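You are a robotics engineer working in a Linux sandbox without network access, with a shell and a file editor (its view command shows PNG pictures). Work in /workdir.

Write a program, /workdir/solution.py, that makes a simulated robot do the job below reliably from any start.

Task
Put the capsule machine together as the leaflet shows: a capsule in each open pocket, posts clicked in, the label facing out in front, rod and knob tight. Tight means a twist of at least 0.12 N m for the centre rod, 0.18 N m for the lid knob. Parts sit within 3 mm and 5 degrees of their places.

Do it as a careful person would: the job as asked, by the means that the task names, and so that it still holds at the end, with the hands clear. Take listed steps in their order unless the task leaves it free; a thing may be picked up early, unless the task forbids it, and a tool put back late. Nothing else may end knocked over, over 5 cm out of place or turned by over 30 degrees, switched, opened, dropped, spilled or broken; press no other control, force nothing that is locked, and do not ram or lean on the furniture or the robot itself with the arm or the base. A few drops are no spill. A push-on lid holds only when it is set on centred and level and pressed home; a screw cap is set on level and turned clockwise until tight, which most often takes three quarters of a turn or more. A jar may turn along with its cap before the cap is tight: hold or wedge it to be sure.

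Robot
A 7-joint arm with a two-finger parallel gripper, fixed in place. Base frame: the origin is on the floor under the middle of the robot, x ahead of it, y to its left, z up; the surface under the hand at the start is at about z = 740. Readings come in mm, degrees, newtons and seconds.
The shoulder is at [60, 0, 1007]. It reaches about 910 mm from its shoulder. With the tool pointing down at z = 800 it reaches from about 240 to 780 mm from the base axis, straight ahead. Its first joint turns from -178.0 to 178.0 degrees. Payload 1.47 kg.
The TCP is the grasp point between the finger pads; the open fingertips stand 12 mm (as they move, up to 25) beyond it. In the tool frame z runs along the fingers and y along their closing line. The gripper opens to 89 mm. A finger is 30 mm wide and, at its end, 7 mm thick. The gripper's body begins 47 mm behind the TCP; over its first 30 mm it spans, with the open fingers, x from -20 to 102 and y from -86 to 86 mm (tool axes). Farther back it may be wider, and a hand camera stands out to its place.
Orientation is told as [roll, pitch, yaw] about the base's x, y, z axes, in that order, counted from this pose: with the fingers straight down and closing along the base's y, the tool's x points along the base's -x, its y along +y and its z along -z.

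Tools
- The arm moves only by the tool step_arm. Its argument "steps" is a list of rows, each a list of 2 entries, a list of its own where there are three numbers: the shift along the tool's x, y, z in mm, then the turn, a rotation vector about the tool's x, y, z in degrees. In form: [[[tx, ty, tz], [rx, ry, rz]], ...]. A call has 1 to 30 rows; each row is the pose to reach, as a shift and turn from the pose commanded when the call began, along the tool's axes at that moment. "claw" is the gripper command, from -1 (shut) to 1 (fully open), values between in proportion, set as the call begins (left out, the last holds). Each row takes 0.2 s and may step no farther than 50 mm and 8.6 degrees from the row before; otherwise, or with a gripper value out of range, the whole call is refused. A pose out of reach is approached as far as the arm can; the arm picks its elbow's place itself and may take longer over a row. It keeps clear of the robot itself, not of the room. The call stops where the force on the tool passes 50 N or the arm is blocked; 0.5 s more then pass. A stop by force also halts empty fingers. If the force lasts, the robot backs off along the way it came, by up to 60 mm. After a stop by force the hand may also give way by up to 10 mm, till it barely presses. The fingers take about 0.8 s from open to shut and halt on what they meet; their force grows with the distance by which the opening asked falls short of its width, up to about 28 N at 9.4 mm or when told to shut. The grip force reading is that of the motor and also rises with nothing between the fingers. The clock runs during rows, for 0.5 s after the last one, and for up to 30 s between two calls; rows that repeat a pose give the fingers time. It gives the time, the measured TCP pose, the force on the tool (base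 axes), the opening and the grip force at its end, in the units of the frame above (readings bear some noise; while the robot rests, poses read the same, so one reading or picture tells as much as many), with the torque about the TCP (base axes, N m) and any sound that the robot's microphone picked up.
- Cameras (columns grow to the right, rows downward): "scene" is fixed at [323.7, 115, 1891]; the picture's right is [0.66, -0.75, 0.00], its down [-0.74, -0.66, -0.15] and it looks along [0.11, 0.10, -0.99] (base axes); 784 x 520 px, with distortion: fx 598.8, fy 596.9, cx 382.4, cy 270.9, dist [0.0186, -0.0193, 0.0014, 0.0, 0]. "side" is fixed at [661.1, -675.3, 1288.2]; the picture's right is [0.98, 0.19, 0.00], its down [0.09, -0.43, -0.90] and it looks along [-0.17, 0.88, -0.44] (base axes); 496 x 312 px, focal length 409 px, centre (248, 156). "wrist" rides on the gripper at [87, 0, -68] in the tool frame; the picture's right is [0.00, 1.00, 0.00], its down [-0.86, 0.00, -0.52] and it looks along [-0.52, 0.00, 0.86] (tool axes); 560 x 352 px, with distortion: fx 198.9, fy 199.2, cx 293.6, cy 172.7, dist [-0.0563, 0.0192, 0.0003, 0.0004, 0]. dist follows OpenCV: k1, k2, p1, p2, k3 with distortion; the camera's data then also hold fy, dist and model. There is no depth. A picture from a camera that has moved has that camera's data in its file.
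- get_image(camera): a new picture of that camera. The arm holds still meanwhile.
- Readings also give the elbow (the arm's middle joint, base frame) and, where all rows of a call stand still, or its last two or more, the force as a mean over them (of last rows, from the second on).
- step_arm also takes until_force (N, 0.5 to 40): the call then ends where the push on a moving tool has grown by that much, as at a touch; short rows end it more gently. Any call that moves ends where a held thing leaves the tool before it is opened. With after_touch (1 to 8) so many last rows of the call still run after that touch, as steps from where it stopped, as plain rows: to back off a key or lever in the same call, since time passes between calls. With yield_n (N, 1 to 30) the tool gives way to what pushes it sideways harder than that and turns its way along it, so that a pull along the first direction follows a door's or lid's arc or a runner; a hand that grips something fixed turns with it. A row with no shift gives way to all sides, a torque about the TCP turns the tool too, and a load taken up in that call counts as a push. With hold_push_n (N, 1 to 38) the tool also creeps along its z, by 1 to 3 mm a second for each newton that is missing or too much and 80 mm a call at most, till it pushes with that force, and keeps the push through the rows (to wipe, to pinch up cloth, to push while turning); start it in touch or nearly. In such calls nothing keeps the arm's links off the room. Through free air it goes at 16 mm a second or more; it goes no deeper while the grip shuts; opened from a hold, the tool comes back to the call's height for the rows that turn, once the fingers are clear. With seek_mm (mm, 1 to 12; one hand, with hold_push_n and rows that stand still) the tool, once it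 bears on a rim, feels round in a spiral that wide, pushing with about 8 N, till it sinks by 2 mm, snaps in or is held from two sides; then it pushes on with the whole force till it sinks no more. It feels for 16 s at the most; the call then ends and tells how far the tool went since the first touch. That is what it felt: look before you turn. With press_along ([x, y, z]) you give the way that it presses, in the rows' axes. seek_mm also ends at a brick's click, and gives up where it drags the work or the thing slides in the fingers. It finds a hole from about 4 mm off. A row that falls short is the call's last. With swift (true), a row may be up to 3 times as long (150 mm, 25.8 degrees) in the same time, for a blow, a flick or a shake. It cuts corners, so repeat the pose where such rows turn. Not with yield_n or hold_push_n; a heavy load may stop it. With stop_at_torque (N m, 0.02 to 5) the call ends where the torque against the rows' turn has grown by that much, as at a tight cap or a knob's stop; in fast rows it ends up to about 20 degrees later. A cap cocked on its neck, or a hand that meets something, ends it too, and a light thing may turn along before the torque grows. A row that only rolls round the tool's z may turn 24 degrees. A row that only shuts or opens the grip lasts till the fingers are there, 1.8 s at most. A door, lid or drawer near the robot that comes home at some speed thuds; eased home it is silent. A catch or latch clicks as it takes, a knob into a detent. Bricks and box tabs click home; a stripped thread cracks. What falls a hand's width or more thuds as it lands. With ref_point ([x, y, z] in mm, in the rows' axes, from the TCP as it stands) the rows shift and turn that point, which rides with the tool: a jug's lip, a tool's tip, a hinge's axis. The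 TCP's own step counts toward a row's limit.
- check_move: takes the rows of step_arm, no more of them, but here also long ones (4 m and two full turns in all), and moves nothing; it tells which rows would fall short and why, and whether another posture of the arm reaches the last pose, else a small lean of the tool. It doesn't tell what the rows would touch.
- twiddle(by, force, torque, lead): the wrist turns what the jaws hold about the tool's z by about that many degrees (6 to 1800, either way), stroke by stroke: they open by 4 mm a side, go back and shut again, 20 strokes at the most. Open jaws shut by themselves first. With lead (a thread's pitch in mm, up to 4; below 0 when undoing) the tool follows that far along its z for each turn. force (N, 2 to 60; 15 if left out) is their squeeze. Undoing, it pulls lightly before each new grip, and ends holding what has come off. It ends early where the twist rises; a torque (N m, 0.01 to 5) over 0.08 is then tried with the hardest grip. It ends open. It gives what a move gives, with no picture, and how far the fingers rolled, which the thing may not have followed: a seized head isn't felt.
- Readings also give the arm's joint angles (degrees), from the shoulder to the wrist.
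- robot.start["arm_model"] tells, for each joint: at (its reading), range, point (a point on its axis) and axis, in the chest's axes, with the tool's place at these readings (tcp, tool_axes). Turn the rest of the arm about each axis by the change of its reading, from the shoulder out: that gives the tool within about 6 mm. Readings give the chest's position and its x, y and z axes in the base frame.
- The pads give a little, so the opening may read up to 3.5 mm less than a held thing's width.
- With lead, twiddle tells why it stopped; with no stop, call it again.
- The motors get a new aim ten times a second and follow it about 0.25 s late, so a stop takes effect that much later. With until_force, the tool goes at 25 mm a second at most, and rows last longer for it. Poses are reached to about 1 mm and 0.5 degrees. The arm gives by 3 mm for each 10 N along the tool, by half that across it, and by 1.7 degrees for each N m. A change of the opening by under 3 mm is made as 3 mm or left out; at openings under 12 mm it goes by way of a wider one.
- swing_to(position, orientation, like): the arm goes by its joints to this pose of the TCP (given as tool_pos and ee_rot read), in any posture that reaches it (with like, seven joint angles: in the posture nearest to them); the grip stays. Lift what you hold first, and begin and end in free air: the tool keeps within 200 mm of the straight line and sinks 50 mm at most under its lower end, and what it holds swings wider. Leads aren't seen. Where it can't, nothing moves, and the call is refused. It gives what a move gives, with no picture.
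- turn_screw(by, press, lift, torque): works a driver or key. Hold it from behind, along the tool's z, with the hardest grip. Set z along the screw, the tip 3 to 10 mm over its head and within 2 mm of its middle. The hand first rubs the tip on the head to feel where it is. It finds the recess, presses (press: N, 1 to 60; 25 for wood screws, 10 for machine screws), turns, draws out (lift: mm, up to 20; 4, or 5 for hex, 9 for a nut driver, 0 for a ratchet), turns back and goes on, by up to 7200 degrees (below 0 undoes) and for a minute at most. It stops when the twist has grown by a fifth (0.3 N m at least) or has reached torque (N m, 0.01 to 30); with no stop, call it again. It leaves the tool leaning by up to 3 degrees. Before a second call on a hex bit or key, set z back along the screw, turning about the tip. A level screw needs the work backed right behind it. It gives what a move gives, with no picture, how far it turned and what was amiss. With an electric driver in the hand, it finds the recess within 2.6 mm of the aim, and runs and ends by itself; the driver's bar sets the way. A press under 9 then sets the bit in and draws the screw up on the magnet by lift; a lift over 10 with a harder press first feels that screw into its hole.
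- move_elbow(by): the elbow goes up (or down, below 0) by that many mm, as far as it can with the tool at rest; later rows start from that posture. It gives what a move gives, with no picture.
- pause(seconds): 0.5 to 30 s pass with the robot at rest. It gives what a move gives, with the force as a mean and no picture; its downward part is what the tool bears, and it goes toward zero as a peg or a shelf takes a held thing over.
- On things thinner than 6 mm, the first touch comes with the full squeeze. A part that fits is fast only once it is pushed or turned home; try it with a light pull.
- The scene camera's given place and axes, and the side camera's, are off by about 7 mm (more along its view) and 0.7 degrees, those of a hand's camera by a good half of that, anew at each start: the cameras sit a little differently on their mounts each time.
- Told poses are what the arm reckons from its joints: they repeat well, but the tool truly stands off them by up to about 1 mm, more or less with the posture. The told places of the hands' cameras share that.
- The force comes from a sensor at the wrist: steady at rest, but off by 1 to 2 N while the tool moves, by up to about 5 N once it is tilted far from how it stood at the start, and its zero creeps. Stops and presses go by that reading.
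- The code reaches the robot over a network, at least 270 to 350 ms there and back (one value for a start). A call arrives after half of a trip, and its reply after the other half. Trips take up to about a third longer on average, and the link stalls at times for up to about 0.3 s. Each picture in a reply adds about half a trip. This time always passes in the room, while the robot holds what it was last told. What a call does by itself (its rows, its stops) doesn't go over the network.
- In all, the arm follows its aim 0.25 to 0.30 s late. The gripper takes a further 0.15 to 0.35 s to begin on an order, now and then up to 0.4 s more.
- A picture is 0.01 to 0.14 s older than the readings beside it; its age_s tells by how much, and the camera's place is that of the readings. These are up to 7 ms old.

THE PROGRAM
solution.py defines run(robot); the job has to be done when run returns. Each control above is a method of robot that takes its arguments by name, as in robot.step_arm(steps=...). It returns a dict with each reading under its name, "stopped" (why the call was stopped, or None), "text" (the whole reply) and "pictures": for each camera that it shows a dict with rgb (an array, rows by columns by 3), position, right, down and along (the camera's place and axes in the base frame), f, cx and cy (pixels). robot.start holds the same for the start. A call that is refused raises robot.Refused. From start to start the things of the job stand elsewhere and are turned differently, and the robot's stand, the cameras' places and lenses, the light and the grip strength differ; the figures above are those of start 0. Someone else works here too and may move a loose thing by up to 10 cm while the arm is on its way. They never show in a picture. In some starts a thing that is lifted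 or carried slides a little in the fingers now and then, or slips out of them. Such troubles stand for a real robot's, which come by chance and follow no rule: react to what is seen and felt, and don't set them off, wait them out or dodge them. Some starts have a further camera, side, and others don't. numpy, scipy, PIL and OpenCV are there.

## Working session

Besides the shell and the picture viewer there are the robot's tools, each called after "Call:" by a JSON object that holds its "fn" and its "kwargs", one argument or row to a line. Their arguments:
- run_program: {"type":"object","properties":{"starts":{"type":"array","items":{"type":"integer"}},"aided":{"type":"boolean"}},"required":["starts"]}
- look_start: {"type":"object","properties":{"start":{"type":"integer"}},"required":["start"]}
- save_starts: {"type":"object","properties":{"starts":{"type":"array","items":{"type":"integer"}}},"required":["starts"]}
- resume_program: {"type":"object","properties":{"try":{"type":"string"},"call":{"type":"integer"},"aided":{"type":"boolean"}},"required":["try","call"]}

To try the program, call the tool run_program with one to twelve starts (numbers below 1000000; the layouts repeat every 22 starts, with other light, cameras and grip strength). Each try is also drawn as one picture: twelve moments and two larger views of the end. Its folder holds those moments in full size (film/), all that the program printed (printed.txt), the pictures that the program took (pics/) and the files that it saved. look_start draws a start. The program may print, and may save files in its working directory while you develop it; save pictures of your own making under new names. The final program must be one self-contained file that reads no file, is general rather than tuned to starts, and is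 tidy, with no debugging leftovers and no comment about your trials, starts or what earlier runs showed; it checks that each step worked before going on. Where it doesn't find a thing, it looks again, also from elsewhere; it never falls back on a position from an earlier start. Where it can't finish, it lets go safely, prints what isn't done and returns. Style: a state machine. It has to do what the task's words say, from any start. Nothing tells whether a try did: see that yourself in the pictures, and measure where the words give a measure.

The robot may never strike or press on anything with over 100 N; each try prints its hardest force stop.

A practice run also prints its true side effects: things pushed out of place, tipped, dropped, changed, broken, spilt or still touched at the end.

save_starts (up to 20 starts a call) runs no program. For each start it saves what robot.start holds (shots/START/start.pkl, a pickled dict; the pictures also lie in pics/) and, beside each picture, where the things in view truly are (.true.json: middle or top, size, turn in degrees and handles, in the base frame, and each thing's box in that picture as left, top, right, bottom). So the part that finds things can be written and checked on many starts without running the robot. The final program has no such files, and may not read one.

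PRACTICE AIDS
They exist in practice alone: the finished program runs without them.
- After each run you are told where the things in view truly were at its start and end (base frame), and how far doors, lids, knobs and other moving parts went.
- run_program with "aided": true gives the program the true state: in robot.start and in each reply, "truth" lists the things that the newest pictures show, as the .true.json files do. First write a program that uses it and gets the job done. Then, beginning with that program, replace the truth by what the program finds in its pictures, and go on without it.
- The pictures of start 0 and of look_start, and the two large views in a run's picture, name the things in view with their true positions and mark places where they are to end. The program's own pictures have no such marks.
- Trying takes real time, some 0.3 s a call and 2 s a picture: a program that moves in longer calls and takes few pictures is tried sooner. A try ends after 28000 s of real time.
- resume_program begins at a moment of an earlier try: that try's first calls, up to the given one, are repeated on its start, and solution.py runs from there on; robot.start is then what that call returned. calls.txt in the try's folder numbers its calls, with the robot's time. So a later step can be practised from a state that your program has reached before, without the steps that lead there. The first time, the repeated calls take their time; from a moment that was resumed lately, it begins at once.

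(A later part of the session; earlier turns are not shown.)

```bash
cd /workdir/dev; cat src/0*.py src/1*.py src/2*.py
```

```text
"""Assembles the capsule machine as its leaflet shows.

Parts are found by fitting outline models to pictures of the hand camera, which is first
calibrated on the machine body. A state machine then takes each part through
find, grasp, carry, insert and check. Units are mm, degrees and newtons; poses are 4 x 4 matrices.
"""
import itertools
from functools import cached_property, lru_cache

import cv2
import numpy as np
from scipy.spatial.transform import Rotation

TABLE = 740.0
UP = np.array([0.0, 0.0, 1.0])


# ---------------------------------------------------------------- poses

def frame(x=0.0, y=0.0, z=0.0, yaw=0.0, pitch=0.0, roll=0.0):
    pose = np.eye(4)
    pose[:3, :3] = Rotation.from_euler("xyz", [roll, pitch, yaw], degrees=True).as_matrix()
    pose[:3, 3] = x, y, z
    return pose


def twist(values):
    """The pose for a shift and a rotation vector."""
    pose = np.eye(4)
    pose[:3, :3] = cv2.Rodrigues(np.radians(np.asarray(values[3:6], float)))[0]
    pose[:3, 3] = values[:3]
    return pose


def inverse(pose):
    return np.linalg.inv(pose)


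def carry(pose, points):
    return np.asarray(points, float) @ pose[:3, :3].T + pose[:3, 3]


def shifted(pose, shift):
    pose = pose.copy()
    pose[:len(shift), 3] += shift
    return pose


def turn_of(pose):
    return Rotation.from_matrix(pose[:3, :3]).as_rotvec(degrees=True)


def yaw_of(pose):
    return np.degrees(np.arctan2(pose[1, 0], pose[0, 0]))


def tilt_of(pose):
    return np.degrees(np.arccos(np.clip(pose[2, 2], -1, 1)))


def gap(a, b):
    """Distance and angle between two poses."""
    return np.linalg.norm(a[:3, 3] - b[:3, 3]), np.linalg.norm(turn_of(inverse(a) @ b))


def between(a, b, step, turn):
    """Poses on the straight way from a to b, no farther apart than step and turn."""
    distance, angle = gap(a, b)
    count = max(1, int(np.ceil(max(distance / step, angle / turn))))
    change = inverse(a) @ b
    values = np.r_[change[:3, 3], turn_of(change)]
    return [a @ twist(values * (i + 1) / count) for i in range(count)]


def unit(vectors):
    return vectors / (np.linalg.norm(vectors, axis=-1, keepdims=True) + 1e-12)


def heading(angle):
    return np.array([np.cos(np.radians(angle)), np.sin(np.radians(angle)), 0.0])


POINT_DOWN = frame(pitch=180)


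# ---------------------------------------------------------------- shapes
# An edge sample is a point, a direction, a radius and a side. Where the radius is not zero, the
# sample stands for the outline of a round thing, which lies that far beside the point. Where the
# side is not zero, it counts only from where its upright face is hidden (1) or shows (-1).

def line(a, b, radius=0.0, pitch=2.5):
    a, b = np.array(a, float), np.array(b, float)
    count = max(2, int(np.linalg.norm(b - a) / pitch))
    points = a + np.linspace(0, 1, count + 2)[1:-1, None] * (b - a)
    return np.c_[points, np.tile([*unit(b - a), radius, 0], (count, 1))]


def outline(corners, z, pitch=2.5):
    sides = zip(corners, [*corners[1:], corners[0]])
    return np.vstack([line([*a, z], [*b, z], pitch=pitch) for a, b in sides])


def uprights(corners, z0, z1, pitch=2.5):
    return np.vstack([line([*c, z0], [*c, z1], pitch=pitch) for c in corners])


def oblong(half_x, half_y, x=0.0, y=0.0):
    return [(x - half_x, y - half_y), (x + half_x, y - half_y),
            (x + half_x, y + half_y), (x - half_x, y + half_y)]


def ring(radius, z, x=0.0, y=0.0):
    """A circle; a radius below zero makes it the edge of a hole."""
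    a = np.linspace(0, 2 * np.pi, max(12, int(2.5 * abs(radius))), endpoint=False)
    return np.c_[x + radius * np.cos(a), y + radius * np.sin(a), z + 0 * a,
                 -np.sin(a), np.cos(a), np.zeros((len(a), 3))]


def shaft(radius, z0, z1, x=0.0, y=0.0):
    return np.vstack([line((x, y, z0), (x, y, z1), side * radius) for side in (-1, 1)])


def ball(radius, z):
    return ring(0, z) + [0, 0, 0, 0, 0, 0, radius, 0]


def plate(edges, thickness):
    """The upper and lower edges of a plate, each only where it is the plate's silhouette."""
    return np.vstack([edges + [0, 0, 0, 0, 0, 0, 0, 1], edges + [0, 0, -thickness, 0, 0, 0, 0, -1]])


def box(half_x, half_y, z0, z1, x=0.0, y=0.0):
    return [x, y, (z0 + z1) / 2, half_x, half_y, (z1 - z0) / 2, 0]


def drum(radius, z0, z1, x=0.0, y=0.0):
    return [x, y, (z0 + z1) / 2, radius, radius, (z1 - z0) / 2, 1]


class Shape:
    """What a thing looks like (edges, points of given colours) and the room that it takes."""

    def __init__(self, solids, edges=(), paints=None, symmetry=1, flanks=()):
        self.solids = np.array(solids, float)
        self.edges = np.vstack([np.zeros((0, 8)), *edges])
        self.all_edges = np.vstack([self.edges, *flanks])    # with those that matter once it has tipped over
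        self.paints = {colour: np.vstack(points)[:, :3] for colour, points in (paints or {}).items()}
        self.symmetry = symmetry    # look-alike turns about z; 0 for a round thing
        low = (self.solids[:, :3] - self.solids[:, 3:6]).min(0)
        high = (self.solids[:, :3] + self.solids[:, 3:6]).max(0)
        self.middle, self.radius = (low + high) / 2, np.linalg.norm(high - low) / 2
        self.height = high[2]

    def distance(self, points):
        """Signed distance from points in the shape's own frame to its solids."""
        nearest = np.full(points.shape[:-1], np.inf)
        for x, y, z, half_x, half_y, half_z, is_round in self.solids:
            dx, dy = abs(points[..., 0] - x), abs(points[..., 1] - y)
            dz = abs(points[..., 2] - z) - half_z
            dx, dy = (np.hypot(dx, dy) - half_x, -half_y) if is_round else (dx - half_x, dy - half_y)
            outside = np.sqrt(sum(np.maximum(d, 0) ** 2 for d in (dx, dy, dz)))
            within = np.minimum(np.maximum(np.maximum(dx, dy), dz), 0)
            nearest = np.minimum(nearest, outside + within)
        return nearest

    def hides(self, points, eye):
        """Which points the solids hide from an eye, all in the shape's own frame."""
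        hidden, rays = np.zeros(len(points), bool), unit(eye - points) + 1e-9
        for solid in self.solids:
            start, half = points - solid[:3], solid[3:6] - 0.25
            enter, leave = np.sort([(-half - start) / rays, (half - start) / rays], axis=0)
            if solid[6]:
                speed = (rays[:, :2] ** 2).sum(1)
                closest = -(start * rays)[:, :2].sum(1) / speed
                chord = np.sqrt(np.maximum(closest ** 2 + (half[0] ** 2 - (start[:, :2] ** 2).sum(1)) / speed, 0))
                enter[:, :2], leave[:, :2] = (closest - chord)[:, None], (closest + chord)[:, None]
            hidden |= np.maximum(enter.max(1), 1.5) < leave.min(1)
        return hidden

    @cached_property
    def skin(self):
        """Points on the solids' surfaces, for clearance checks."""
        clouds = []
        for solid in self.solids:
            axes = [np.linspace(-1, 1, min(9, int(half / 4) + 2)) for half in solid[3:6]]
            cube = np.array(list(itertools.product(*axes)))
            cube = cube[abs(cube).max(1) == 1]
            if solid[6]:
                cube[:, :2] = unit(cube[:, :2]) * abs(cube[:, :2]).max(1, keepdims=True)
            clouds.append(solid[:3] + cube * solid[3:6])
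        return np.vstack(clouds)


SOCKETS = oblong(71, 71)
POCKETS = [(36, 0), (0, 36), (-36, 0), (0, -36)]
RIM = [(-54, -80), (-54, -61), (-61, -61), (-61, 61), (61, 61), (61, -61), (-6, -61),
       (-6, -80), (80, -80), (80, 80), (-80, 80), (-80, -80)]
MECHANISM_TOP = [(-30, -12.4), (30, -12.4), (30, -8.3), (23.5, -8.3), (23.5, 12.4),
                 (-23.5, 12.4), (-23.5, -8.3), (-30, -8.3)]
BRUSH_PLATE = [(19, -57), (19, 57), (4.4, 57), (-18.8, 20), (-18.8, -20), (4.4, -57)]
ROD_SLOT = frame(-87.4, -58, 8)
POST_SLOTS = [frame(x, y, 10) for x, y in oblong(27.5, 27.5, -84.9, 22.5)]
PANE_SLOTS = [frame(62.5, y, 8) for y in (-57, -19, 19, 57)]
PANE_LEAN = 3.0
LABEL = np.array(list(itertools.product(range(-52, 53, 4), [-1.5], (69, 77, 85))))

BODY = Shape(
    [box(80, 9.5, 0, 100, y=70.5), box(9.5, 80, 0, 100, x=70.5), box(9.5, 80, 0, 100, x=-70.5),
     box(43, 9.5, 0, 100, 37, -70.5), box(13, 9.5, 0, 100, -67, -70.5),
     box(80, 9.5, 0, 50, y=-70.5), drum(8, 0, 76), box(16, 38, 0, 50, 32, -23)],
    [outline(RIM, 100, 4), *[outline(oblong(5.5, 5.5, *s), 100) for s in SOCKETS]],
    {"red": [outline(oblong(70, 70), 100, 12)]}, symmetry=4)
DRAWER = Shape(
    [box(19.2, 38.4, 0, 31), box(15.8, 3, 0, 75)],
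    [outline(oblong(15.8, 3), 75, 1.5), plate(outline(oblong(19.2, 38.4), 31), 31),
     uprights(oblong(15.8, 3), 40, 75, 5)],
    {"black": [outline(oblong(14, 32), 31, 8), line((-14, 0, 75), (14, 0, 75))]}, symmetry=2,
    flanks=[uprights(oblong(19.2, 38.4), 0, 31)])
MECHANISM = Shape(
    [box(23.5, 12.4, 8, 58), box(30, 2.05, 0, 58, y=-10.35), box(28, 1.8, 0, 40, y=14.2),
     box(19.7, 5.7, 22, 30, y=-22.3), box(10, 2.1, 12, 40, y=-14.5)],
    [outline(MECHANISM_TOP, 58, 2), outline(oblong(19.7, 5.7, y=-22.3), 30, 3)],
    {"pale": [outline(oblong(20, 9), 58, 5), line((-16, -23, 30), (16, -23, 30), pitch=4)]},
    flanks=[uprights(oblong(30, 2.05, y=-10.35), 0, 58, 3), outline(oblong(30, 2.05, y=-10.35), 0, 3),
            uprights([(-23.5, 12.4), (23.5, 12.4)], 40, 58), uprights([(-28, 16), (28, 16)], 0, 35),
            line((-28, 16, 0), (28, 16, 0))])
DECK = Shape(
    [box(60, 60, 0, 5), box(10, 10, 0, 24), box(8.5, 8.5, 0, 28),
     drum(3, 0, 18, 50, 50), drum(3, 0, 18, 50, -50)],
    [plate(outline(oblong(60, 60), 5, 3), 5), plate(ring(-17.2, 5, 36), 5), ring(4.2, 28)],
    {"pale": [outline(oblong(56, 56), 5, 14), *[ring(8, 5, *p) for p in POCKETS[1:]]]})
WHEEL = Shape(
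    [drum(57, 0, 10.2), box(14.5, 14.5, 0, 30)],
    [plate(ring(57, 10.2)[::2], 10.2), *[plate(ring(-16.9, 10.2, *p), 10.2) for p in POCKETS],
     outline(oblong(14.5, 14.5), 30, 4), outline(oblong(10.5, 10.5), 30)],
    {"blue": [ring(2, 10, *c) for c in oblong(30, 30)]}, symmetry=4)
BRUSH = Shape(
    [*[box(7.3 + 2.32 * k, 57 - 7.4 * k, 16, 19.4, x=11.7 - 2.32 * k) for k in range(6)],
     box(3, 17.7, 16, 38, x=2), drum(6.5, 0, 19, 12, 50), drum(6.5, 0, 19, 12, -50)],
    [plate(outline(BRUSH_PLATE, 19.4), 3.5), outline(oblong(3, 17.7, x=2), 38, 2),
     uprights(oblong(3, 17.7, x=2), 21, 38, 4), shaft(6.5, 0, 15, 12, 50), shaft(6.5, 0, 15, 12, -50)],
    {"yellow": [outline([(16, -53), (16, 53), (6, 53), (-15, 19), (-15, -19), (6, -53)], 19.4, 8),
                line((2, -16, 37), (2, 16, 37), pitch=5)]})
STAND = Shape(
    [box(58.8, 27.4, 0, 8), box(25, 20, 0, 20), box(3, 16, 0, 20, x=50), box(3, 16, 0, 20, x=-50)],
    [outline(oblong(58.8, 27.4), 8, 4)], {"wood": [outline(oblong(55, 24), 8, 10)]}, symmetry=2)
CAPSULE = Shape(
    [drum(15.5, 0, 12), drum(13.5, 0, 23), drum(8, 0, 32)],
    [ring(15.5, 12), ring(15.5, 0.5), ball(10.7, 20)],
    {"pink": [ring(3, 24), ring(6, 21)]}, symmetry=0, flanks=[shaft(15.5, 0, 12)])
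ROD = Shape(
    [drum(3.5, 0, 160), drum(11, 58, 77.5)],
    [shaft(3.5, 82, 144), shaft(3.8, 146, 160), ring(11, 77.5), ring(3.5, 160), shaft(3.5, 2, 56),
     shaft(11, 58, 77.5)], symmetry=0, flanks=[ring(11, 58), ring(3.5, 0)])
POST = Shape(
    [box(8.5, 8.5, 12, 112), box(5, 5, 0, 12)],
    [outline(oblong(2.3, 2.3, *c), 112) for c in oblong(5.8, 5.8)], symmetry=4,
    flanks=[uprights([*oblong(9, 9), *oblong(9, 2.4), *oblong(2.4, 9)], 14, 106, 8),
            outline(oblong(9, 9), 12), uprights(oblong(5, 5), 0, 12), outline(oblong(4.5, 4.5), 0)])
PANE = Shape(
    [box(66, 1.5, 0, 99)],
    [outline(oblong(66, 1.55), 99, 4), uprights([(-66, 0), (66, 0)], 20, 99, 6)], symmetry=2,
    flanks=[outline(oblong(66, 1.55), 0, 4), uprights([(-66, 0), (66, 0)], 0, 99, 3)])
LID = Shape(
    [box(84.5, 84.5, 0, 12), drum(20, 0, 26)],
    [plate(outline(oblong(84.4, 84.4), 11.8, 5), 11.8), ring(20, 26), ring(5.2, 26)],
    {"red": [outline(oblong(78, 78), 12, 20), outline(oblong(45, 45), 12, 20)]}, symmetry=4)
KNOB = Shape(
    [drum(14, 0, 18.5), drum(10.6, 0, 22.3)],
    [ring(10.6, 22.3), ring(14, 18.5)], {"pale": [ring(4, 22.3), ring(8, 22.3)]}, symmetry=0,
    flanks=[ring(14, 0), shaft(14, 0, 18.5)])
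RACK = Shape(
    [box(142.5, 80, 0, 22), drum(10.5, 0, 50, -87.4, -58)],
    [outline(oblong(142.5, 80), 22, 5)], {"wood": [outline(oblong(135, 73), 22, 20)]}, symmetry=2,
    flanks=[*[outline(oblong(5.7, 5.7, *slot[:2, 3]), 22) for slot in POST_SLOTS],
            *[outline(oblong(67, 2.1, *slot[:2, 3]), 22, 5) for slot in PANE_SLOTS],
            outline(oblong(142.5, 80), 0, 5), ring(10, 50, -87.4, -58), shaft(10, 22, 50, -87.4, -58)])
LEAFLET = Shape(
    [box(210, 90 - 4.6 * k, 0, 16 * k, y=90 + 4.6 * k) for k in range(1, 17)],
    [line((-210, 0, 5), (210, 0, 5), pitch=8),
     *[line((x, 0, 5), (x, 110, 196), pitch=6) for x in (-210, 210)]],
    {"pale": [line((-200, 3, 11), (200, 3, 11), pitch=20)]})


def tip_length(opening):
    """How far the fingertips stand beyond the TCP: they swing forward as they shut."""
    return np.interp(opening, [0, 8, 22, 33, 44, 67, 89], [24.4, 24.8, 25, 24.6, 23.4, 19.3, 12])


def fingers(opening):
    tip, pad = tip_length(opening), opening / 2
    layers = [(pad, pad + 7, tip - 17, tip), (pad, pad + 11.5, tip - 33, tip - 17),
              (pad, pad + 18, tip - 45, tip - 33), (pad * 0.8, pad * 0.8 + 36, -36, tip - 45),
              (pad * 0.6, pad * 0.6 + 54, -47, -36)]
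    return [box(15, (outer - inner) / 2, z0, z1, y=side * (outer + inner) / 2)
            for inner, outer, z0, z1 in layers for side in (-1, 1)]


@lru_cache(maxsize=64)
def hand(opening):
    """Fingers, gripper body and camera in the tool's frame."""
    return Shape([*fingers(opening), box(32, 60 + 0.3 * opening, -150, -47), box(38, 30, -125, -47, x=66)])cat: 'src/0*.py': No such file or directory
```

```bash
cd /workdir/dev; cat src/3*.py src/4*.py
```

```text
# ---------------------------------------------------------------- pictures

TABLE_TINT = np.array([0.83, 1.0, 0.93], np.float32)
DIRECTIONS = 8


class Camera:
    """Holds the correction between a camera's told place and its true one."""

    def __init__(self, mount=None):
        self.mount = mount
        self.correction = np.eye(4)


class Picture:
    def __init__(self, data, camera, opening=None):
        self.camera, self.opening = camera, opening
        self.told = np.eye(4)
        self.told[:3] = np.c_[data["right"], data["down"], data["along"], data["position"]]
        self.focal = np.array([data["f"], data.get("fy", data["f"])], float)
        self.centre = np.array([data["cx"], data["cy"]], float) - 0.5
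        self.dist = np.array(data.get("dist", np.zeros(5)), float)
        rgb = cv2.GaussianBlur(np.asarray(data["rgb"], np.float32), (0, 0), 0.6)
        green = (rgb[..., 1] > 1.08 * rgb[..., 0] + 2) & (rgb[..., 1] > 0.97 * rgb[..., 2])
        table = np.median(rgb[green], axis=0) if green.mean() > 0.02 else 120 * TABLE_TINT
        self.rgb = rgb * (TABLE_TINT / table).astype(np.float32)    # the table's green becomes 1

    @property
    def pose(self):
        return self.told @ self.camera.correction

    @property
    def tool(self):
        return self.told @ inverse(self.camera.mount)

    def pixels(self, points):
        """Where points in the camera's frame show."""
        depth = np.maximum(points[..., 2], 5)
        x, y = np.clip(points[..., 0] / depth, -3, 3), np.clip(points[..., 1] / depth, -3, 3)
        k1, k2, p1, p2, _ = self.dist
        r = x * x + y * y
        grow = 1 + r * (k1 + r * k2)
        return np.stack([x * grow + 2 * p1 * x * y + p2 * (r + 2 * x * x),
                         y * grow + 2 * p2 * x * y + p1 * (r + 2 * y * y)], -1) * self.focal + self.centre

    def project(self, points):
        return self.pixels(carry(inverse(self.pose), points))

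    def on_level(self, pixels, z):
        """The points at height z that show at these pixels."""
        flat = (np.reshape(pixels, (-1, 1, 2)) - self.centre) / self.focal
        flat = cv2.undistortPoints(flat, np.eye(3), self.dist)[:, 0]
        rays = np.c_[flat, np.ones(len(flat))] @ self.pose[:3, :3].T
        eye = self.pose[:3, 3]
        return eye + rays * ((z - eye[2]) / np.minimum(rays[:, 2:], -1e-3))

    @cached_property
    def clear(self):
        """1 where the picture is not hidden by the hand."""
        mask = np.zeros(self.rgb.shape[:2], np.uint8)
        mask[4:-4, 4:-4] = 1
        if self.opening is not None:
            mask[-28:] = 0
            to_camera = inverse(self.camera.mount @ self.camera.correction)
            cube = np.array(list(itertools.product((-1, 1), repeat=3)))
            for solid in np.array(fingers(self.opening)):
                corners = self.pixels(carry(to_camera, solid[:3] + cube * (solid[3:6] + 0.8)))
                cv2.fillConvexPoly(mask, cv2.convexHull(np.round(corners).astype(np.int32)), 0)
        return mask

    @cached_property
    def colours(self):
        hue, sat, value = cv2.split(cv2.cvtColor(cv2.GaussianBlur(self.rgb, (0, 0), 0.7), cv2.COLOR_RGB2HSV))
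        green = (hue > 100) & (hue < 190) & (sat > 0.09)
        masks = {
            "green": green & (sat < 0.4) & (value > 0.3),
            "red": ((hue < 14) | (hue > 345)) & (sat > 0.42),
            "pink": (hue > 295) & (hue < 352) & (sat > 0.14) & (sat < 0.62) & (value > 0.6),
            "wood": (hue > 20) & (hue < 50) & (sat > 0.2) & (sat < 0.66),
            "orange": (hue > 8) & (hue < 34) & (sat > 0.55),
            "yellow": (hue > 40) & (hue < 64) & (sat > 0.55),
            "blue": (hue > 200) & (hue < 245) & (sat > 0.35) & (value > 0.3),
            "black": (value < 0.28) | ((value < 0.7) & (sat < 0.3) & ~green),
            "pale": (sat < 0.14) & (value > 0.65) & ~green,
        }
        return {name: mask.astype(np.uint8) for name, mask in masks.items()}

    @cached_property
    def edge_maps(self):
        """Edge strength from 0 to 1, one map for each direction of the edge's normal."""
        gx, gy = (cv2.Sobel(self.rgb, cv2.CV_32F, *order, scale=1 / 8) for order in ((1, 0), (0, 1)))
        total = np.sqrt((gx * gx + gy * gy).sum(2)) + 1e-6
        maps = []
        for k in range(DIRECTIONS):
            nx, ny, _ = heading(180 * k / DIRECTIONS).astype(np.float32)
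            share = np.linalg.norm(gx * nx + gy * ny, axis=2) / total
            maps.append(share ** 8 * total ** 2 / (total ** 2 + 0.06 ** 2))
        return np.array(maps)

    def lookup(self, image, pixels, *layer):
        height, width = self.clear.shape
        u = np.clip(pixels[..., 0] + 0.5, 0, width - 1).astype(int)
        v = np.clip(pixels[..., 1] + 0.5, 0, height - 1).astype(int)
        return image[(*layer, v, u)]

    def blobs(self, colour, z, smallest, largest):
        """Middles, at height z, of the patches of a colour whose area in mm^2 is within bounds."""
        mask = cv2.morphologyEx(self.colours[colour] & self.clear, cv2.MORPH_OPEN, np.ones((3, 3)))
        count, _, stats, middles = cv2.connectedComponentsWithStats(mask)
        found = []
        for i in range(1, count):
            a, b, c = self.on_level(middles[i] + [[0, 0], [1, 0], [0, 1]], z)
            if smallest < stats[i, cv2.CC_STAT_AREA] * abs(np.cross(b - a, c - a)[2]) < largest:
                found.append(a)
        return found

    def nearest_edges(self, pixels, normals, reach):
        """Offset along each normal to the most likely edge, and that edge's strength."""
        offsets = np.arange(-reach - 1, reach + 1.01, 0.25)
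        probes = (pixels[:, None] + offsets[:, None] * normals[:, None]).astype(np.float32)
        profile = cv2.remap(self.rgb, probes[..., 0], probes[..., 1], cv2.INTER_CUBIC)
        slope = np.linalg.norm(profile[:, 4:] - profile[:, :-4], axis=2)
        before, middle, after = slope[:, :-2], slope[:, 1:-1], slope[:, 2:]
        offsets = offsets[3:-3]
        peaks = middle * ((middle >= before) & (middle > after))
        best = (peaks * np.exp(-(offsets / reach) ** 2)).argmax(1)
        at = np.arange(len(best)), best
        bend = np.minimum(before[at] - 2 * middle[at] + after[at], -1e-9)
        return offsets[best] + np.clip(0.125 * (before[at] - after[at]) / bend, -0.2, 0.2), peaks[at]


# ---------------------------------------------------------------- model fitting

WEAKEST_EDGE = 0.035
TIPPED = 15.0
OPAQUE = {CAPSULE: Shape(CAPSULE.solids[:1])}    # its dome is clear


def distance_to(points, things, limit=100.0):
    """Distance, up to a limit, from each point to the nearest of things, given as (shape, pose)."""
    nearest = np.full(points.shape[:-1], float(limit))
    for shape, pose in things:
        away = points - carry(pose, shape.middle)
        close = np.einsum("...i,...i", away, away) < (shape.radius + np.maximum(nearest, 0)) ** 2
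        if close.any():
            nearest[close] = np.minimum(nearest[close], shape.distance(carry(inverse(pose), points[close])))
    return nearest


def in_sight(points, eye, things):
    seen = np.ones(len(points), bool)
    for shape, pose in things:
        if shape is not PANE:
            back = inverse(pose)
            seen &= ~shape.hides(carry(back, points), carry(back, eye))
    return seen


def facing(edges, eye):
    """Which edge samples count for an eye, given in the shape's frame."""
    view = eye - edges[:, :3]
    return edges[:, 7] * view[..., 2] * (view[..., 0] * edges[:, 4] - view[..., 1] * edges[:, 3]) <= 0


def thinned(rows, limit):
    return rows[np.linspace(0, len(rows) - 1, min(limit, len(rows))).astype(int)]


def visible_edges(picture, shape, pose, others=()):
    """Points and directions, in the shape's frame, of the edge samples that face the camera."""
    eye = carry(inverse(pose), picture.pose[:3, 3])
    edges = shape.edges if tilt_of(pose) < TIPPED else shape.all_edges
    edges = edges[facing(edges, eye)]
    points = edges[:, :3] + edges[:, 6:7] * unit(np.cross(edges[:, 3:6], edges[:, :3] - eye))
    seen = in_sight(carry(pose, points), picture.pose[:3, 3], [(OPAQUE.get(shape, shape), pose), *others])
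    return points[seen], edges[seen, 3:6]


def outline_in(picture, to_camera, points, directions):
    """Pixels and normals of edge samples."""
    pixels = picture.pixels(carry(to_camera, points))
    along = unit(picture.pixels(carry(to_camera, points + 0.1 * directions)) - pixels)
    return pixels, along[:, ::-1] * [-1, 1]


def fit_edges(views, to_cameras, spread, reaches):
    """Finds the values that lay the edge samples of views on the pictures' edges.

    views lists (picture, points, directions); to_cameras(values) gives for each view the pose of
    its samples in the camera; spread tells how far from zero each value is expected to be.
    Returns the values and the share of samples that lie on an edge."""
    spread = np.array(spread, float)
    free = np.flatnonzero(spread)
    values, support = np.zeros(len(spread)), 0.0
    for reach in reaches:
        poses = to_cameras(values)
        nudged = [to_cameras(values + 0.01 * np.eye(len(values))[i]) for i in free]
        slopes, misses, strengths = [], [], []
        for k, (picture, points, directions) in enumerate(views):
            pixels, normals = outline_in(picture, poses[k], points, directions)
            shown = picture.lookup(picture.clear, pixels) > 0
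            if not shown.any():
                continue
            points, pixels, normals = points[shown], pixels[shown], normals[shown]
            miss, strength = picture.nearest_edges(pixels, normals, reach)
            moves = [((picture.pixels(carry(n[k], points)) - pixels) * normals).sum(1) for n in nudged]
            slopes.append(np.transpose(moves) / 0.01)
            misses.append(miss)
            strengths.append(strength)
        if sum(map(len, misses)) < 8:
            return values, 0.0
        slope, miss, strength = np.vstack(slopes), np.concatenate(misses), np.concatenate(strengths)
        trust = np.clip(strength / WEAKEST_EDGE - 0.7, 0, 2)
        step = np.zeros(len(free))
        for scale in (reach, reach / 2, reach / 4, reach / 4):
            weight = trust / (1 + ((miss - slope @ step) / scale) ** 2)
            stiffness = slope.T @ (slope * weight[:, None]) + np.diag(spread[free] ** -2)
            step = np.linalg.solve(stiffness, slope.T @ (weight * miss) - values[free] / spread[free] ** 2)
        values[free] += step
        support = np.mean((abs(miss - slope @ step) < 0.7) & (strength > WEAKEST_EDGE))
    return values, support


def refine(pictures, shape, pose, spread=(5, 5, 0, 0, 0, 5), others=(), axes=None, reaches=(3, 2, 1.5, 1.2)):
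    """Fits a thing's pose, letting it shift along and turn about axes (the base's if left out)."""
    if axes is None:
        axes = frame(*carry(pose, [0, 0, shape.middle[2]]))
    views = [(p, *visible_edges(p, shape, pose, others)) for p in pictures]
    cameras, rest = [inverse(p.pose) @ axes for p in pictures], inverse(axes) @ pose
    values, support = fit_edges(views, lambda v: [c @ twist(v) @ rest for c in cameras], spread, reaches)
    return axes @ twist(values) @ rest, support


def colour_share(pictures, shape, pose, others=()):
    """The share of a thing's painted points that show their colour."""
    hits = []
    for picture, (colour, points) in itertools.product(pictures, shape.paints.items()):
        points = carry(pose, points)
        seen = in_sight(points, picture.pose[:3, 3], [(OPAQUE.get(shape, shape), pose), *others])
        pixels = picture.project(points[seen])
        hits.extend(picture.lookup(picture.colours[colour], pixels[picture.lookup(picture.clear, pixels) > 0]))
    return np.mean(hits) if len(hits) > 6 else float(not shape.paints)


def search(picture, shape, poses, span, keep=3, plane=np.eye(3)[:2]):
    """Slides each pose by up to span within plane and returns those that match the picture best."""
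    middle = carry(poses[0], [0, 0, shape.height])
    pixel = 1 / np.linalg.norm(picture.project(middle + plane) - picture.project(middle), axis=1).max()
    count = int(np.clip(span / (1.5 * pixel), 1, 10))
    steps = np.linspace(-span, span, 2 * count + 1)
    shifts = np.array(list(itertools.product(steps, steps))) @ plane
    moves = (shifts @ picture.pose[:3, :3])[:, None].astype(np.float32)

    def score(image, points, *layer):
        pixels = picture.pixels(points.astype(np.float32) + moves)
        shown = picture.lookup(picture.clear, pixels) > 0
        return np.where(shown, picture.lookup(image, pixels, *layer), 0.3).mean(1)

    ranked = []
    for pose in poses:
        to_camera = inverse(picture.pose) @ pose
        points, directions = (thinned(rows, 100) for rows in visible_edges(picture, shape, pose))
        if len(points) < 6:
            continue
        normals = outline_in(picture, to_camera, points, directions)[1]
        layer = np.round(np.arctan2(normals[:, 1], normals[:, 0]) / np.pi * DIRECTIONS).astype(int)
        total = score(picture.edge_maps, carry(to_camera, points), layer % DIRECTIONS)
        for colour, painted in shape.paints.items():
            total += 0.6 * score(picture.colours[colour], carry(to_camera, painted))
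        ranked.append((total.max(), shifted(pose, shifts[total.argmax()])))
    ranked.sort(key=lambda entry: -entry[0])
    return [pose for _, pose in ranked[:keep]]


def locate(pictures, shape, poses, span, spread=(5, 5, 0, 0, 0, 5), others=(), keep=3):
    """The best fit near any of poses, searched in the first picture, and its quality from 0 to 1."""
    best = poses[0], 0.0
    for start in search(pictures[0], shape, poses, span, keep):
        pose, quality = refine(pictures, shape, start, spread, others)
        quality *= min(1.0, 0.15 + colour_share(pictures, shape, pose, others))
        if quality > best[1]:
            best = pose, quality
    return best


def all_turns(shape, point, z=TABLE):
    """Upright poses at a point that cover every way a thing can be turned."""
    step = np.clip(500 / shape.radius, 3, 10)
    turns = np.arange(0, 360 / shape.symmetry, step) if shape.symmetry else [0]
    return [frame(point[0], point[1], z, turn) for turn in turns]


def by_view(pictures, point):
    """The pictures that show a point, those that look straightest down on it first."""
    around = np.asarray(point) + [[x, y, 0] for x, y in [(0, 0), *oblong(25, 25)]]

    def badness(picture):
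        hidden = 1 - picture.lookup(picture.clear, picture.project(around)).mean()
        return hidden + unit(point - picture.pose[:3, 3])[2]
    return sorted((p for p in pictures if badness(p) < 0), key=badness)


def calibrate(pictures, body):
    """Fits the hand camera's correction along with the body's pose; returns that pose and the support."""
    camera = pictures[0].camera
    for reaches in ((12, 9, 6, 4), (3, 2, 1.5, 1.2, 1.2)):
        views = [(p, *visible_edges(p, BODY, body)) for p in pictures]
        cameras = [inverse(p.pose) @ body for p in pictures]
        values, support = fit_edges(views, lambda v: [inverse(twist(v)) @ c @ twist(v[6:]) for c in cameras],
                                    (4, 4, 4, 0.4, 0.4, 0.4, 8, 8, 0, 0, 0, 3), reaches)
        camera.correction, body = camera.correction @ twist(values), body @ twist(values[6:])
        for picture in pictures:
            vars(picture).pop("clear", None)
    return body, support


# ---------------------------------------------------------------- finding things on the table

ON_TABLE = (5, 5, 0, 0, 0, 5)
ANY_WAY = (5, 5, 5, 8, 8, 8)
# The height and the least and greatest area of the patch of colour that gives a thing away.
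PATCHES = {BODY: (80, 12000, 60000), LID: (12, 9000, 40000), RACK: (22, 12000, 70000),
           WHEEL: (10, 2500, 14000), DECK: (5, 5000, 19000), BRUSH: (19, 1000, 6000),
           STAND: (8, 500, 10000), DRAWER: (30, 1400, 8000), CAPSULE: (24, 80, 1100),
           MECHANISM: (52, 350, 4500), KNOB: (22, 120, 1300)}


def resting_poses(shape, point):
    """The ways in which a thing may lie at a point, and how far a fit may stray from them."""
    if shape is not BRUSH:
        return all_turns(shape, point), ON_TABLE
    leans = [frame(z=z, pitch=pitch) @ frame(z=-19) for z, pitch in ((15, -26), (22, 0), (19, 28))]
    return [pose @ lean for pose in all_turns(shape, point) for lean in leans], ANY_WAY


def table_outline(pictures):
    corners = []
    for picture in pictures:
        mask = cv2.morphologyEx(picture.colours["green"] & picture.clear, cv2.MORPH_OPEN, np.ones((7, 7)))
        for contour in cv2.findContours(mask, cv2.RETR_EXTERNAL, cv2.CHAIN_APPROX_SIMPLE)[0]:
            if cv2.contourArea(contour) > 0.02 * mask.size:
                corners.extend(picture.on_level(contour, TABLE)[:, :2])
    return cv2.convexHull(np.array(corners, np.float32)) if corners else None


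def inside(table, point):
    """How far a point lies within the table's edge."""
    return cv2.pointPolygonTest(table, (float(point[0]), float(point[1])), True)


def sightings(pictures, shape, table, others):
    """Poses and qualities of all that looks like a shape and is none of others, the best first."""
    height, smallest, largest = PATCHES[shape]
    seeds, found = [], []
    for picture in pictures:
        for seed in picture.blobs(next(iter(shape.paints)), TABLE + height, smallest, largest):
            ray = seed + np.arange(-12, 300, 4)[:, None] * unit(picture.pose[:3, 3] - seed)
            if inside(table, seed) > -15 and distance_to(ray, others).min() > 1:
                seeds.append((unit(seed - picture.pose[:3, 3])[2], seed))
    tried = []
    for _, seed in sorted(seeds, key=lambda entry: entry[0])[:12]:
        views = by_view(pictures, seed)
        if not views or any(np.linalg.norm((seed - point)[:2]) < near for point, near in tried):
            continue
        poses, spread = resting_poses(shape, seed)
        span = 40 if shape is STAND else np.clip(0.25 * shape.radius, 8, 30)
        pose, quality = locate(views, shape, poses, span, spread, others, keep=8 if shape is BRUSH else 3)
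        tried.append((seed, max(span / 2, 0.6 * shape.radius * (quality > 0.6))))
        found.append((pose, quality))
    distinct = []
    for pose, quality in sorted(found, key=lambda entry: -entry[1]):
        if all(gap(pose, other)[0] > 20 for other, _ in distinct):
            distinct.append((pose, quality))
    return distinct


def facing_front(pictures, body):
    """Of the body's four look-alike turns, the one with the notch in the front wall."""
    def mismatch(pose):
        notch = Shape(BODY.solids, [outline(oblong(24, 9.5, -30, -70.5), 100, 2)])
        along = abs(notch.edges[:, 3]) > 0.5
        supports = []
        for chosen in (along, ~along):
            part = Shape(BODY.solids, [notch.edges[chosen]])
            supports.append(refine(pictures, part, pose, (0.1, 0.1, 0, 0, 0, 0), reaches=(1.2,))[1])
        return supports[0] - supports[1]
    return min((body @ frame(yaw=turn) for turn in (0, 90, 180, 270)), key=mismatch)


def find_leaflet(pictures, table, shoulder):
    """The pose of the standing leaflet, from the long straight foot of its white sheet."""
    best = None, 0.4
    for picture in pictures:
        mask = cv2.morphologyEx(picture.colours["pale"] & picture.clear, cv2.MORPH_CLOSE, np.ones((7, 7)))
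        for contour in cv2.findContours(mask, cv2.RETR_LIST, cv2.CHAIN_APPROX_SIMPLE)[0]:
            corners = picture.on_level(cv2.approxPolyDP(contour, 3, True), TABLE + 5)
            for a, b in zip(corners, np.roll(corners, 1, 0)):
                if not 140 < np.linalg.norm(b - a) < 450 or min(inside(table, a), inside(table, b)) < 20:
                    continue
                if np.cross(b - a, a - shoulder)[2] < 0:
                    a, b = b, a
                along = unit(b - a)
                yaw = np.degrees(np.arctan2(along[1], along[0]))
                poses = [frame(*middle[:2], TABLE, yaw) for middle in (a + 210 * along, b - 210 * along)]
                views = [picture, *(p for p in pictures if p is not picture)]
                best = max(best, locate(views, LEAFLET, poses, 12), key=lambda entry: entry[1])
    return best[0]


def label_share(pictures, pane):
    """How much of the label's yellow shows on a pane's -y side, whichever way the pane leans."""
    shares = [0.0]
    for picture, lean in itertools.product(pictures, (-PANE_LEAN, PANE_LEAN)):
        points = carry(pane @ frame(roll=lean), LABEL)
        if unit(picture.pose[:3, 3] - points.mean(0)) @ pane[:3, 1] < -0.25:
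            yellow = picture.colours["yellow"] & picture.clear
            shares.append(picture.lookup(yellow, picture.project(points)).mean())
    return max(shares)
```

```bash
cd /workdir/dev; cat src/5*.py src/6*.py
```

```text
# ---------------------------------------------------------------- the arm

WIDE_OPEN = 88.8
TRAVEL_ROOM = 30.0


class Setback(Exception):
    """A step did not go as it should."""


class Kinematics:
    """The arm's joints, for many poses at a time."""

    def __init__(self, start):
        model = start["arm_model"]
        chest, tool = np.eye(4), np.eye(4)
        chest[:3] = np.c_[np.transpose(start["chest axes"]), start["chest position"]]
        tool[:3] = np.c_[np.transpose(model["tool_axes"]), model["tcp"]]
        self.tool = chest @ tool
        self.rest, self.limits = np.array(model["at"]), np.array(model["range"])
        self.points = carry(chest, model["point"])
        self.axes = unit(np.array(model["axis"]) @ chest[:3, :3].T)
        self.shoulder = self.points[0]

    def azimuth(self, point):
        away = point - self.shoulder
        return np.degrees(np.arctan2(away[..., 1], away[..., 0]))

    def forward(self, joints):
        """Tool poses, and a point and the direction of each joint's axis."""
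        turn, shift = np.tile(np.eye(3), (len(joints), 1, 1)), np.zeros((len(joints), 3))
        points, axes = [], []
        for point, axis, angles in zip(self.points, self.axes, (joints - self.rest).T):
            points.append(turn @ point + shift)
            axes.append(turn @ axis)
            turn = turn @ Rotation.from_rotvec(np.outer(angles, axis), degrees=True).as_matrix()
            shift = points[-1] - turn @ point
        poses = np.tile(np.eye(4), (len(joints), 1, 1))
        poses[:, :3, :3], poses[:, :3, 3] = turn, shift
        return poses @ self.tool, np.stack(points, 1), np.stack(axes, 1)

    def solve(self, poses):
        """Joint angles with the elbow up, and how many degrees they keep from their limits."""
        poses = np.array(poses)
        joints = np.tile([0.0, 20, 0, 100, 0, 60, 0], (len(poses), 1))
        joints[:, 0] = self.azimuth(poses[:, :3, 3] - 200 * poses[:, :3, 2])
        yaws = np.arctan2(-poses[:, 1, 0] - poses[:, 0, 1], poses[:, 1, 1] - poses[:, 0, 0])
        joints[:, 6] = (joints[:, 0] - np.degrees(yaws)) % 360 - 180
        free = [0, 1, 3, 4, 5, 6]
        for _ in range(25):
            now, points, axes = self.forward(joints)
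            turn = Rotation.from_matrix(poses[:, :3, :3] @ now[:, :3, :3].transpose(0, 2, 1)).as_rotvec()
            miss = np.c_[(poses - now)[:, :3, 3] / 300, turn]
            if abs(miss).max() < 1e-3:
                break
            slopes = np.dstack([np.cross(axes, now[:, None, :3, 3] - points) / 300, axes])[:, free]
            stiffness = slopes @ slopes.transpose(0, 2, 1) + 1e-4 * np.eye(6)
            step = np.degrees(np.linalg.solve(stiffness, slopes @ miss[..., None])[..., 0])
            joints[:, free] += step / np.maximum(abs(step).max(1, keepdims=True) / 20, 1)
            joints[:, 3] = np.maximum(joints[:, 3], 28)
        joints[:, 6] = (joints[:, 6] + 180) % 360 - 180
        low, high = self.limits.T.copy()
        low[3], low[5] = 34, 10    # short of a stretched elbow and of a stretched wrist
        margin = np.minimum(joints - low, high - joints).min(1) - 2
        return joints, np.where(abs(miss).max(1) < 3e-3, margin, -99.0)

    def room(self, joints, things):
        """Distance from the wrist and the forearm to things and to the table."""
        _, points, axes = self.forward(joints)
        wrist, flange = points[:, 5], points[:, 6]
        middles = np.stack([*(wrist - k * axes[:, 4] for k in range(0, 300, 60)),
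                            *(flange - k * axes[:, 6] for k in (0, 50, 100)),
                            *(wrist + k * axes[:, 5] for k in (-40, 40))], 1)
        return np.minimum(distance_to(middles, things), middles[..., 2] - TABLE).min(1) - 55


def room_for(points, tools, things):
    """For each tool pose, the distance from points that ride on it to things and to the table."""
    tools = np.array(tools)
    moved = points @ tools[:, :3, :3].transpose(0, 2, 1) + tools[:, None, :3, 3]
    return np.minimum(distance_to(moved, things, TRAVEL_ROOM + 5), moved[..., 2] - TABLE).min(1)


class Arm:
    def __init__(self, robot):
        self.robot = robot
        self.kinematics = Kinematics(robot.start)
        self.take_note(robot.start)
        self.aim = self.pose    # the commanded pose, from which rows count
        self.camera = Camera()
        self.camera.mount = inverse(self.pose) @ Picture(robot.start["pictures"]["wrist"], self.camera).told

    def take_note(self, reply):
        self.reply = reply
        self.pose = frame(*reply["tool_pos"], *reply["ee_rot"][::-1]) @ POINT_DOWN
        self.joints = np.array(reply["joint angles"])
        self.opening = reply["gripper_width"]

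    def picture(self):
        return Picture(self.robot.get_image(camera="wrist")["pictures"]["wrist"], self.camera, self.opening)

    def follow(self, poses, opening=None, **options):
        """Goes through poses and tells whether it got to the last without being stopped."""
        if opening is not None:
            options["claw"] = float(np.clip(2 * opening / WIDE_OPEN - 1, -1, 1))
        for first in range(0, len(poses), 30):
            changes = [inverse(self.aim) @ pose for pose in poses[first:first + 30]]
            rows = [[change[:3, 3].round(3).tolist(), turn_of(change).round(3).tolist()] for change in changes]
            self.take_note(self.robot.step_arm(steps=rows, **options))
            self.aim = self.aim @ changes[-1]
            distance, angle = gap(self.aim, self.pose)
            if self.reply["stopped"] or "hold_push_n" in options or distance > 5 or angle > 3:
                self.aim = self.pose
                return False
        return True

    def move(self, target, step=25.0, **options):
        return self.follow(between(self.aim, target, step, 6), **options)

    def set_jaws(self, opening):
        self.follow([self.aim], opening)

    def swing(self, joints, target):
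        """Goes by the joints, in legs short enough to stay near the straight line."""
        legs = int(abs(joints[0] - self.joints[0]) // 70) + 1
        stations = np.linspace(self.joints, joints, legs + 1)[1:]
        for station, pose in zip(stations, [*self.kinematics.forward(stations)[0][:-1], target]):
            angles = Rotation.from_matrix((pose @ POINT_DOWN)[:3, :3]).as_euler("xyz", degrees=True)
            self.take_note(self.robot.swing_to(position=pose[:3, 3].tolist(), orientation=angles.tolist(),
                                               like=station.tolist()))
            self.aim = pose
            if self.reply["stopped"] or gap(pose, self.pose)[0] > 8:
                self.aim = self.pose
                raise Setback(f"the arm was stopped on its way: {self.reply['stopped']}")

    def raised(self, pose, level):
        """A pose lifted to a level and drawn in as far as the reach demands, with its joints."""
        inward = -heading(self.kinematics.azimuth(pose[:3, 3]))
        lift = max(level - pose[2, 3], 0)
        poses = [shifted(pose, lift * UP + k * inward) for k in np.r_[0:lift + 11:10, -10:-60:-10]]
        joints, margin = self.kinematics.solve(poses)
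        first = np.argmax(margin > -1)
        return (poses[first], joints[first]) if margin[first] > -1 else (None, None)

    def travel(self, target, things, load=np.zeros((0, 3))):
        """Goes to a pose over the things, as low as leaves room for the arm, the hand and its load."""
        points = np.vstack([hand(self.opening).skin, load])
        if gap(self.aim, target)[0] < 120 and gap(self.aim, target)[1] < 30:
            room = room_for(points, [self.aim, *between(self.aim, target, 10, 5)], things)
            if room.min() > min(room[0], room[-1], 20) - 1 and self.move(target):
                return
        for level in min(self.aim[2, 3], target[2, 3]) + np.arange(0, 450, 25):
            (start, first), (end, last) = self.raised(self.aim, level), self.raised(target, level)
            if start is None or end is None:
                continue
            path = np.linspace(first, last, int(abs((last - first) * [3, 2, 1, 2, 1, 1, 1]).max() / 6) + 2)
            if (self.kinematics.room(path, things).min() > 15
                    and room_for(points, self.kinematics.forward(path)[0], things).min() > TRAVEL_ROOM):
                break
        else:
            raise Setback("there is no free way for the arm")
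        if gap(self.aim, start)[0] > 1 and not self.move(start, 35):
            raise Setback(f"the arm was stopped as it rose: {self.reply['stopped']}")
        self.swing(last, end)
        if gap(end, target)[0] > 0.1 and not self.move(target):
            raise Setback(f"the arm was stopped as it came down: {self.reply['stopped']}")

    def viewpoint(self, point, distance, yaw, things, pitches=(0, 20, 40, 55, 70)):
        """A free pose within reach that aims the camera at a point, as near to a yaw as may be."""
        options = sorted(itertools.product(range(-180, 180, 15), pitches),
                         key=lambda option: abs(option[0]) + 0.8 * abs(option[1] - pitches[0]))
        sight = frame(*carry(self.camera.mount, [0, -0.1 * distance, distance]))
        points = hand(WIDE_OPEN).skin
        for rise in (0, 50, 100, 160):
            poses = [frame(*(point + rise * UP), yaw + turn, pitch) @ POINT_DOWN @ inverse(sight)
                     for turn, pitch in options]
            for pose, joints, margin in zip(poses, *self.kinematics.solve(poses)):
                if (margin > 3 and self.kinematics.room(joints[None], things)[0] > 20
                        and room_for(points, [pose], things)[0] > 20):
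                    return pose
        raise Setback("there is no place to look from")

    def look_at(self, point, distance, yaw, things, **options):
        self.travel(self.viewpoint(point, distance, yaw, things, **options), things)
        return self.picture()


# ---------------------------------------------------------------- choosing a grip

class Handling:
    """How a shape is gripped and set in."""

    def __init__(self, widths, floor, catches, draw=25, x=0.0, tilt=60):
        self.widths = widths      # the width between the jaws for each yaw of the hand, the best first
        self.floor = floor        # how low on the part the fingertips go
        self.catches = catches    # heights over its place at which it may catch on a rim
        self.draw = draw          # how far it is first lifted straight up
        self.x = x                # where its handle is
        self.tilt = tilt          # how far the hand may lean


HANDLING = {
    DRAWER: Handling({0: 6, 90: 31.6}, 52, (90, 6)),
    MECHANISM: Handling({0: 24.8, 180: 24.8}, 43, (58, 50)),
    DECK: Handling({yaw: 20 for yaw in range(0, 360, 90)}, 8, (6,)),
    WHEEL: Handling({0: 29}, 13, (23,)),
    BRUSH: Handling({90: 6, 270: 6, 0: 35.4, 180: 35.4}, 22, (13,), x=2.0),
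    CAPSULE: Handling({0: 27}, 13.5, (10,)),
    ROD: Handling({0: 7.5}, 132, (59, 52, 7), draw=55, tilt=0),
    POST: Handling({0: 17}, 86, (12,)),
    PANE: Handling({0: 3, 180: 3}, 75, (100,)),
    LID: Handling({yaw: 40 for yaw in range(0, 90, 15)}, 13.5, (35, 6)),
    KNOB: Handling({0: 28}, 4, (9,), tilt=0),
}


class Grip:
    def __init__(self, shape, yaw, tilt):
        handling = HANDLING[shape]
        self.width, self.tilt = handling.widths[yaw], tilt
        self.depth = shape.height - handling.floor
        self.wide, self.loose = max(self.width + 14, 19), max(self.width + 7, 14)
        inset = min(15, self.depth / 2)
        aside = (15 - inset) * min(1, abs(tilt) / 25)    # a leaning finger holds with its lower corner
        lean = heading(abs(tilt))
        height = handling.floor + inset * lean[0] + (15 - aside) * lean[1]
        self.pinch = frame(-np.sign(tilt) * aside, 0, tip_length(self.width) - inset)
        self.tool = frame(handling.x, 0, height, yaw, tilt) @ POINT_DOWN @ inverse(self.pinch)


def look_alikes(pose, symmetry):
    return [pose @ frame(yaw=turn) for turn in np.arange(0, 360, 360 / (symmetry or 24))]


def best_station(kinematics, poses, grip, opening, rise, back, things):
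    """Of a part's poses, the one that leaves most room to the hand as it holds, lifts and backs off."""
    paths = np.array([[*(shifted(pose @ grip.tool, k * rise * UP) for k in (0, 0.5, 1)),
                       *(pose @ grip.tool @ frame(z=-k * back) for k in (0.3, 0.6, 1))] for pose in poses])
    joints, margins = kinematics.solve(paths.reshape(-1, 4, 4))
    best = -np.inf, None
    for pose, path, angles, margin in zip(poses, paths, joints.reshape(-1, 6, 7), margins.reshape(-1, 6)):
        if margin.min() < 0 or np.ptp(angles[:, 6]) > 90:
            continue
        ease = 0.2 * min(margin.min(), 20) - 0.005 * abs(angles[0, 6])
        if ease + 8 > best[0]:
            room = min(room_for(hand(opening).skin, path, things).min(),
                       kinematics.room(angles, things).min() - 15, 8)
            if room > 0.5 and ease + room > best[0]:
                best = ease + room, pose
    return best


def choose_grip(kinematics, shape, sources, targets, things, most_tilt):
    """The grip, with one of sources and one of targets, that serves best at both ends."""
    handling, best = HANDLING[shape], (-np.inf, None)
    for tilt in sorted(range(-most_tilt, most_tilt + 1, 5), key=abs):
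        for yaw, width in handling.widths.items():
            cost = 0.15 * abs(tilt) + 2 * (tilt != 0) + 4 * (width != next(iter(handling.widths.values())))
            grip = Grip(shape, yaw, tilt)
            if 24 - cost < best[0] or shape.distance(carry(grip.tool, hand(grip.wide).skin)).min() < 0.3:
                continue
            taking, source = best_station(kinematics, sources, grip, grip.wide, handling.draw, 60, things)
            if taking + 12 - cost > best[0]:
                giving, target = best_station(kinematics, targets, grip, grip.loose,
                                              handling.catches[0] + 10, grip.depth + 10, things)
                if taking + giving - cost > best[0]:
                    best = taking + giving - cost, (grip, source, target)
    log(f"plan score {best[0]:.1f} tilt {best[1] and best[1][0].tilt}")  #D
    return best[1]
```

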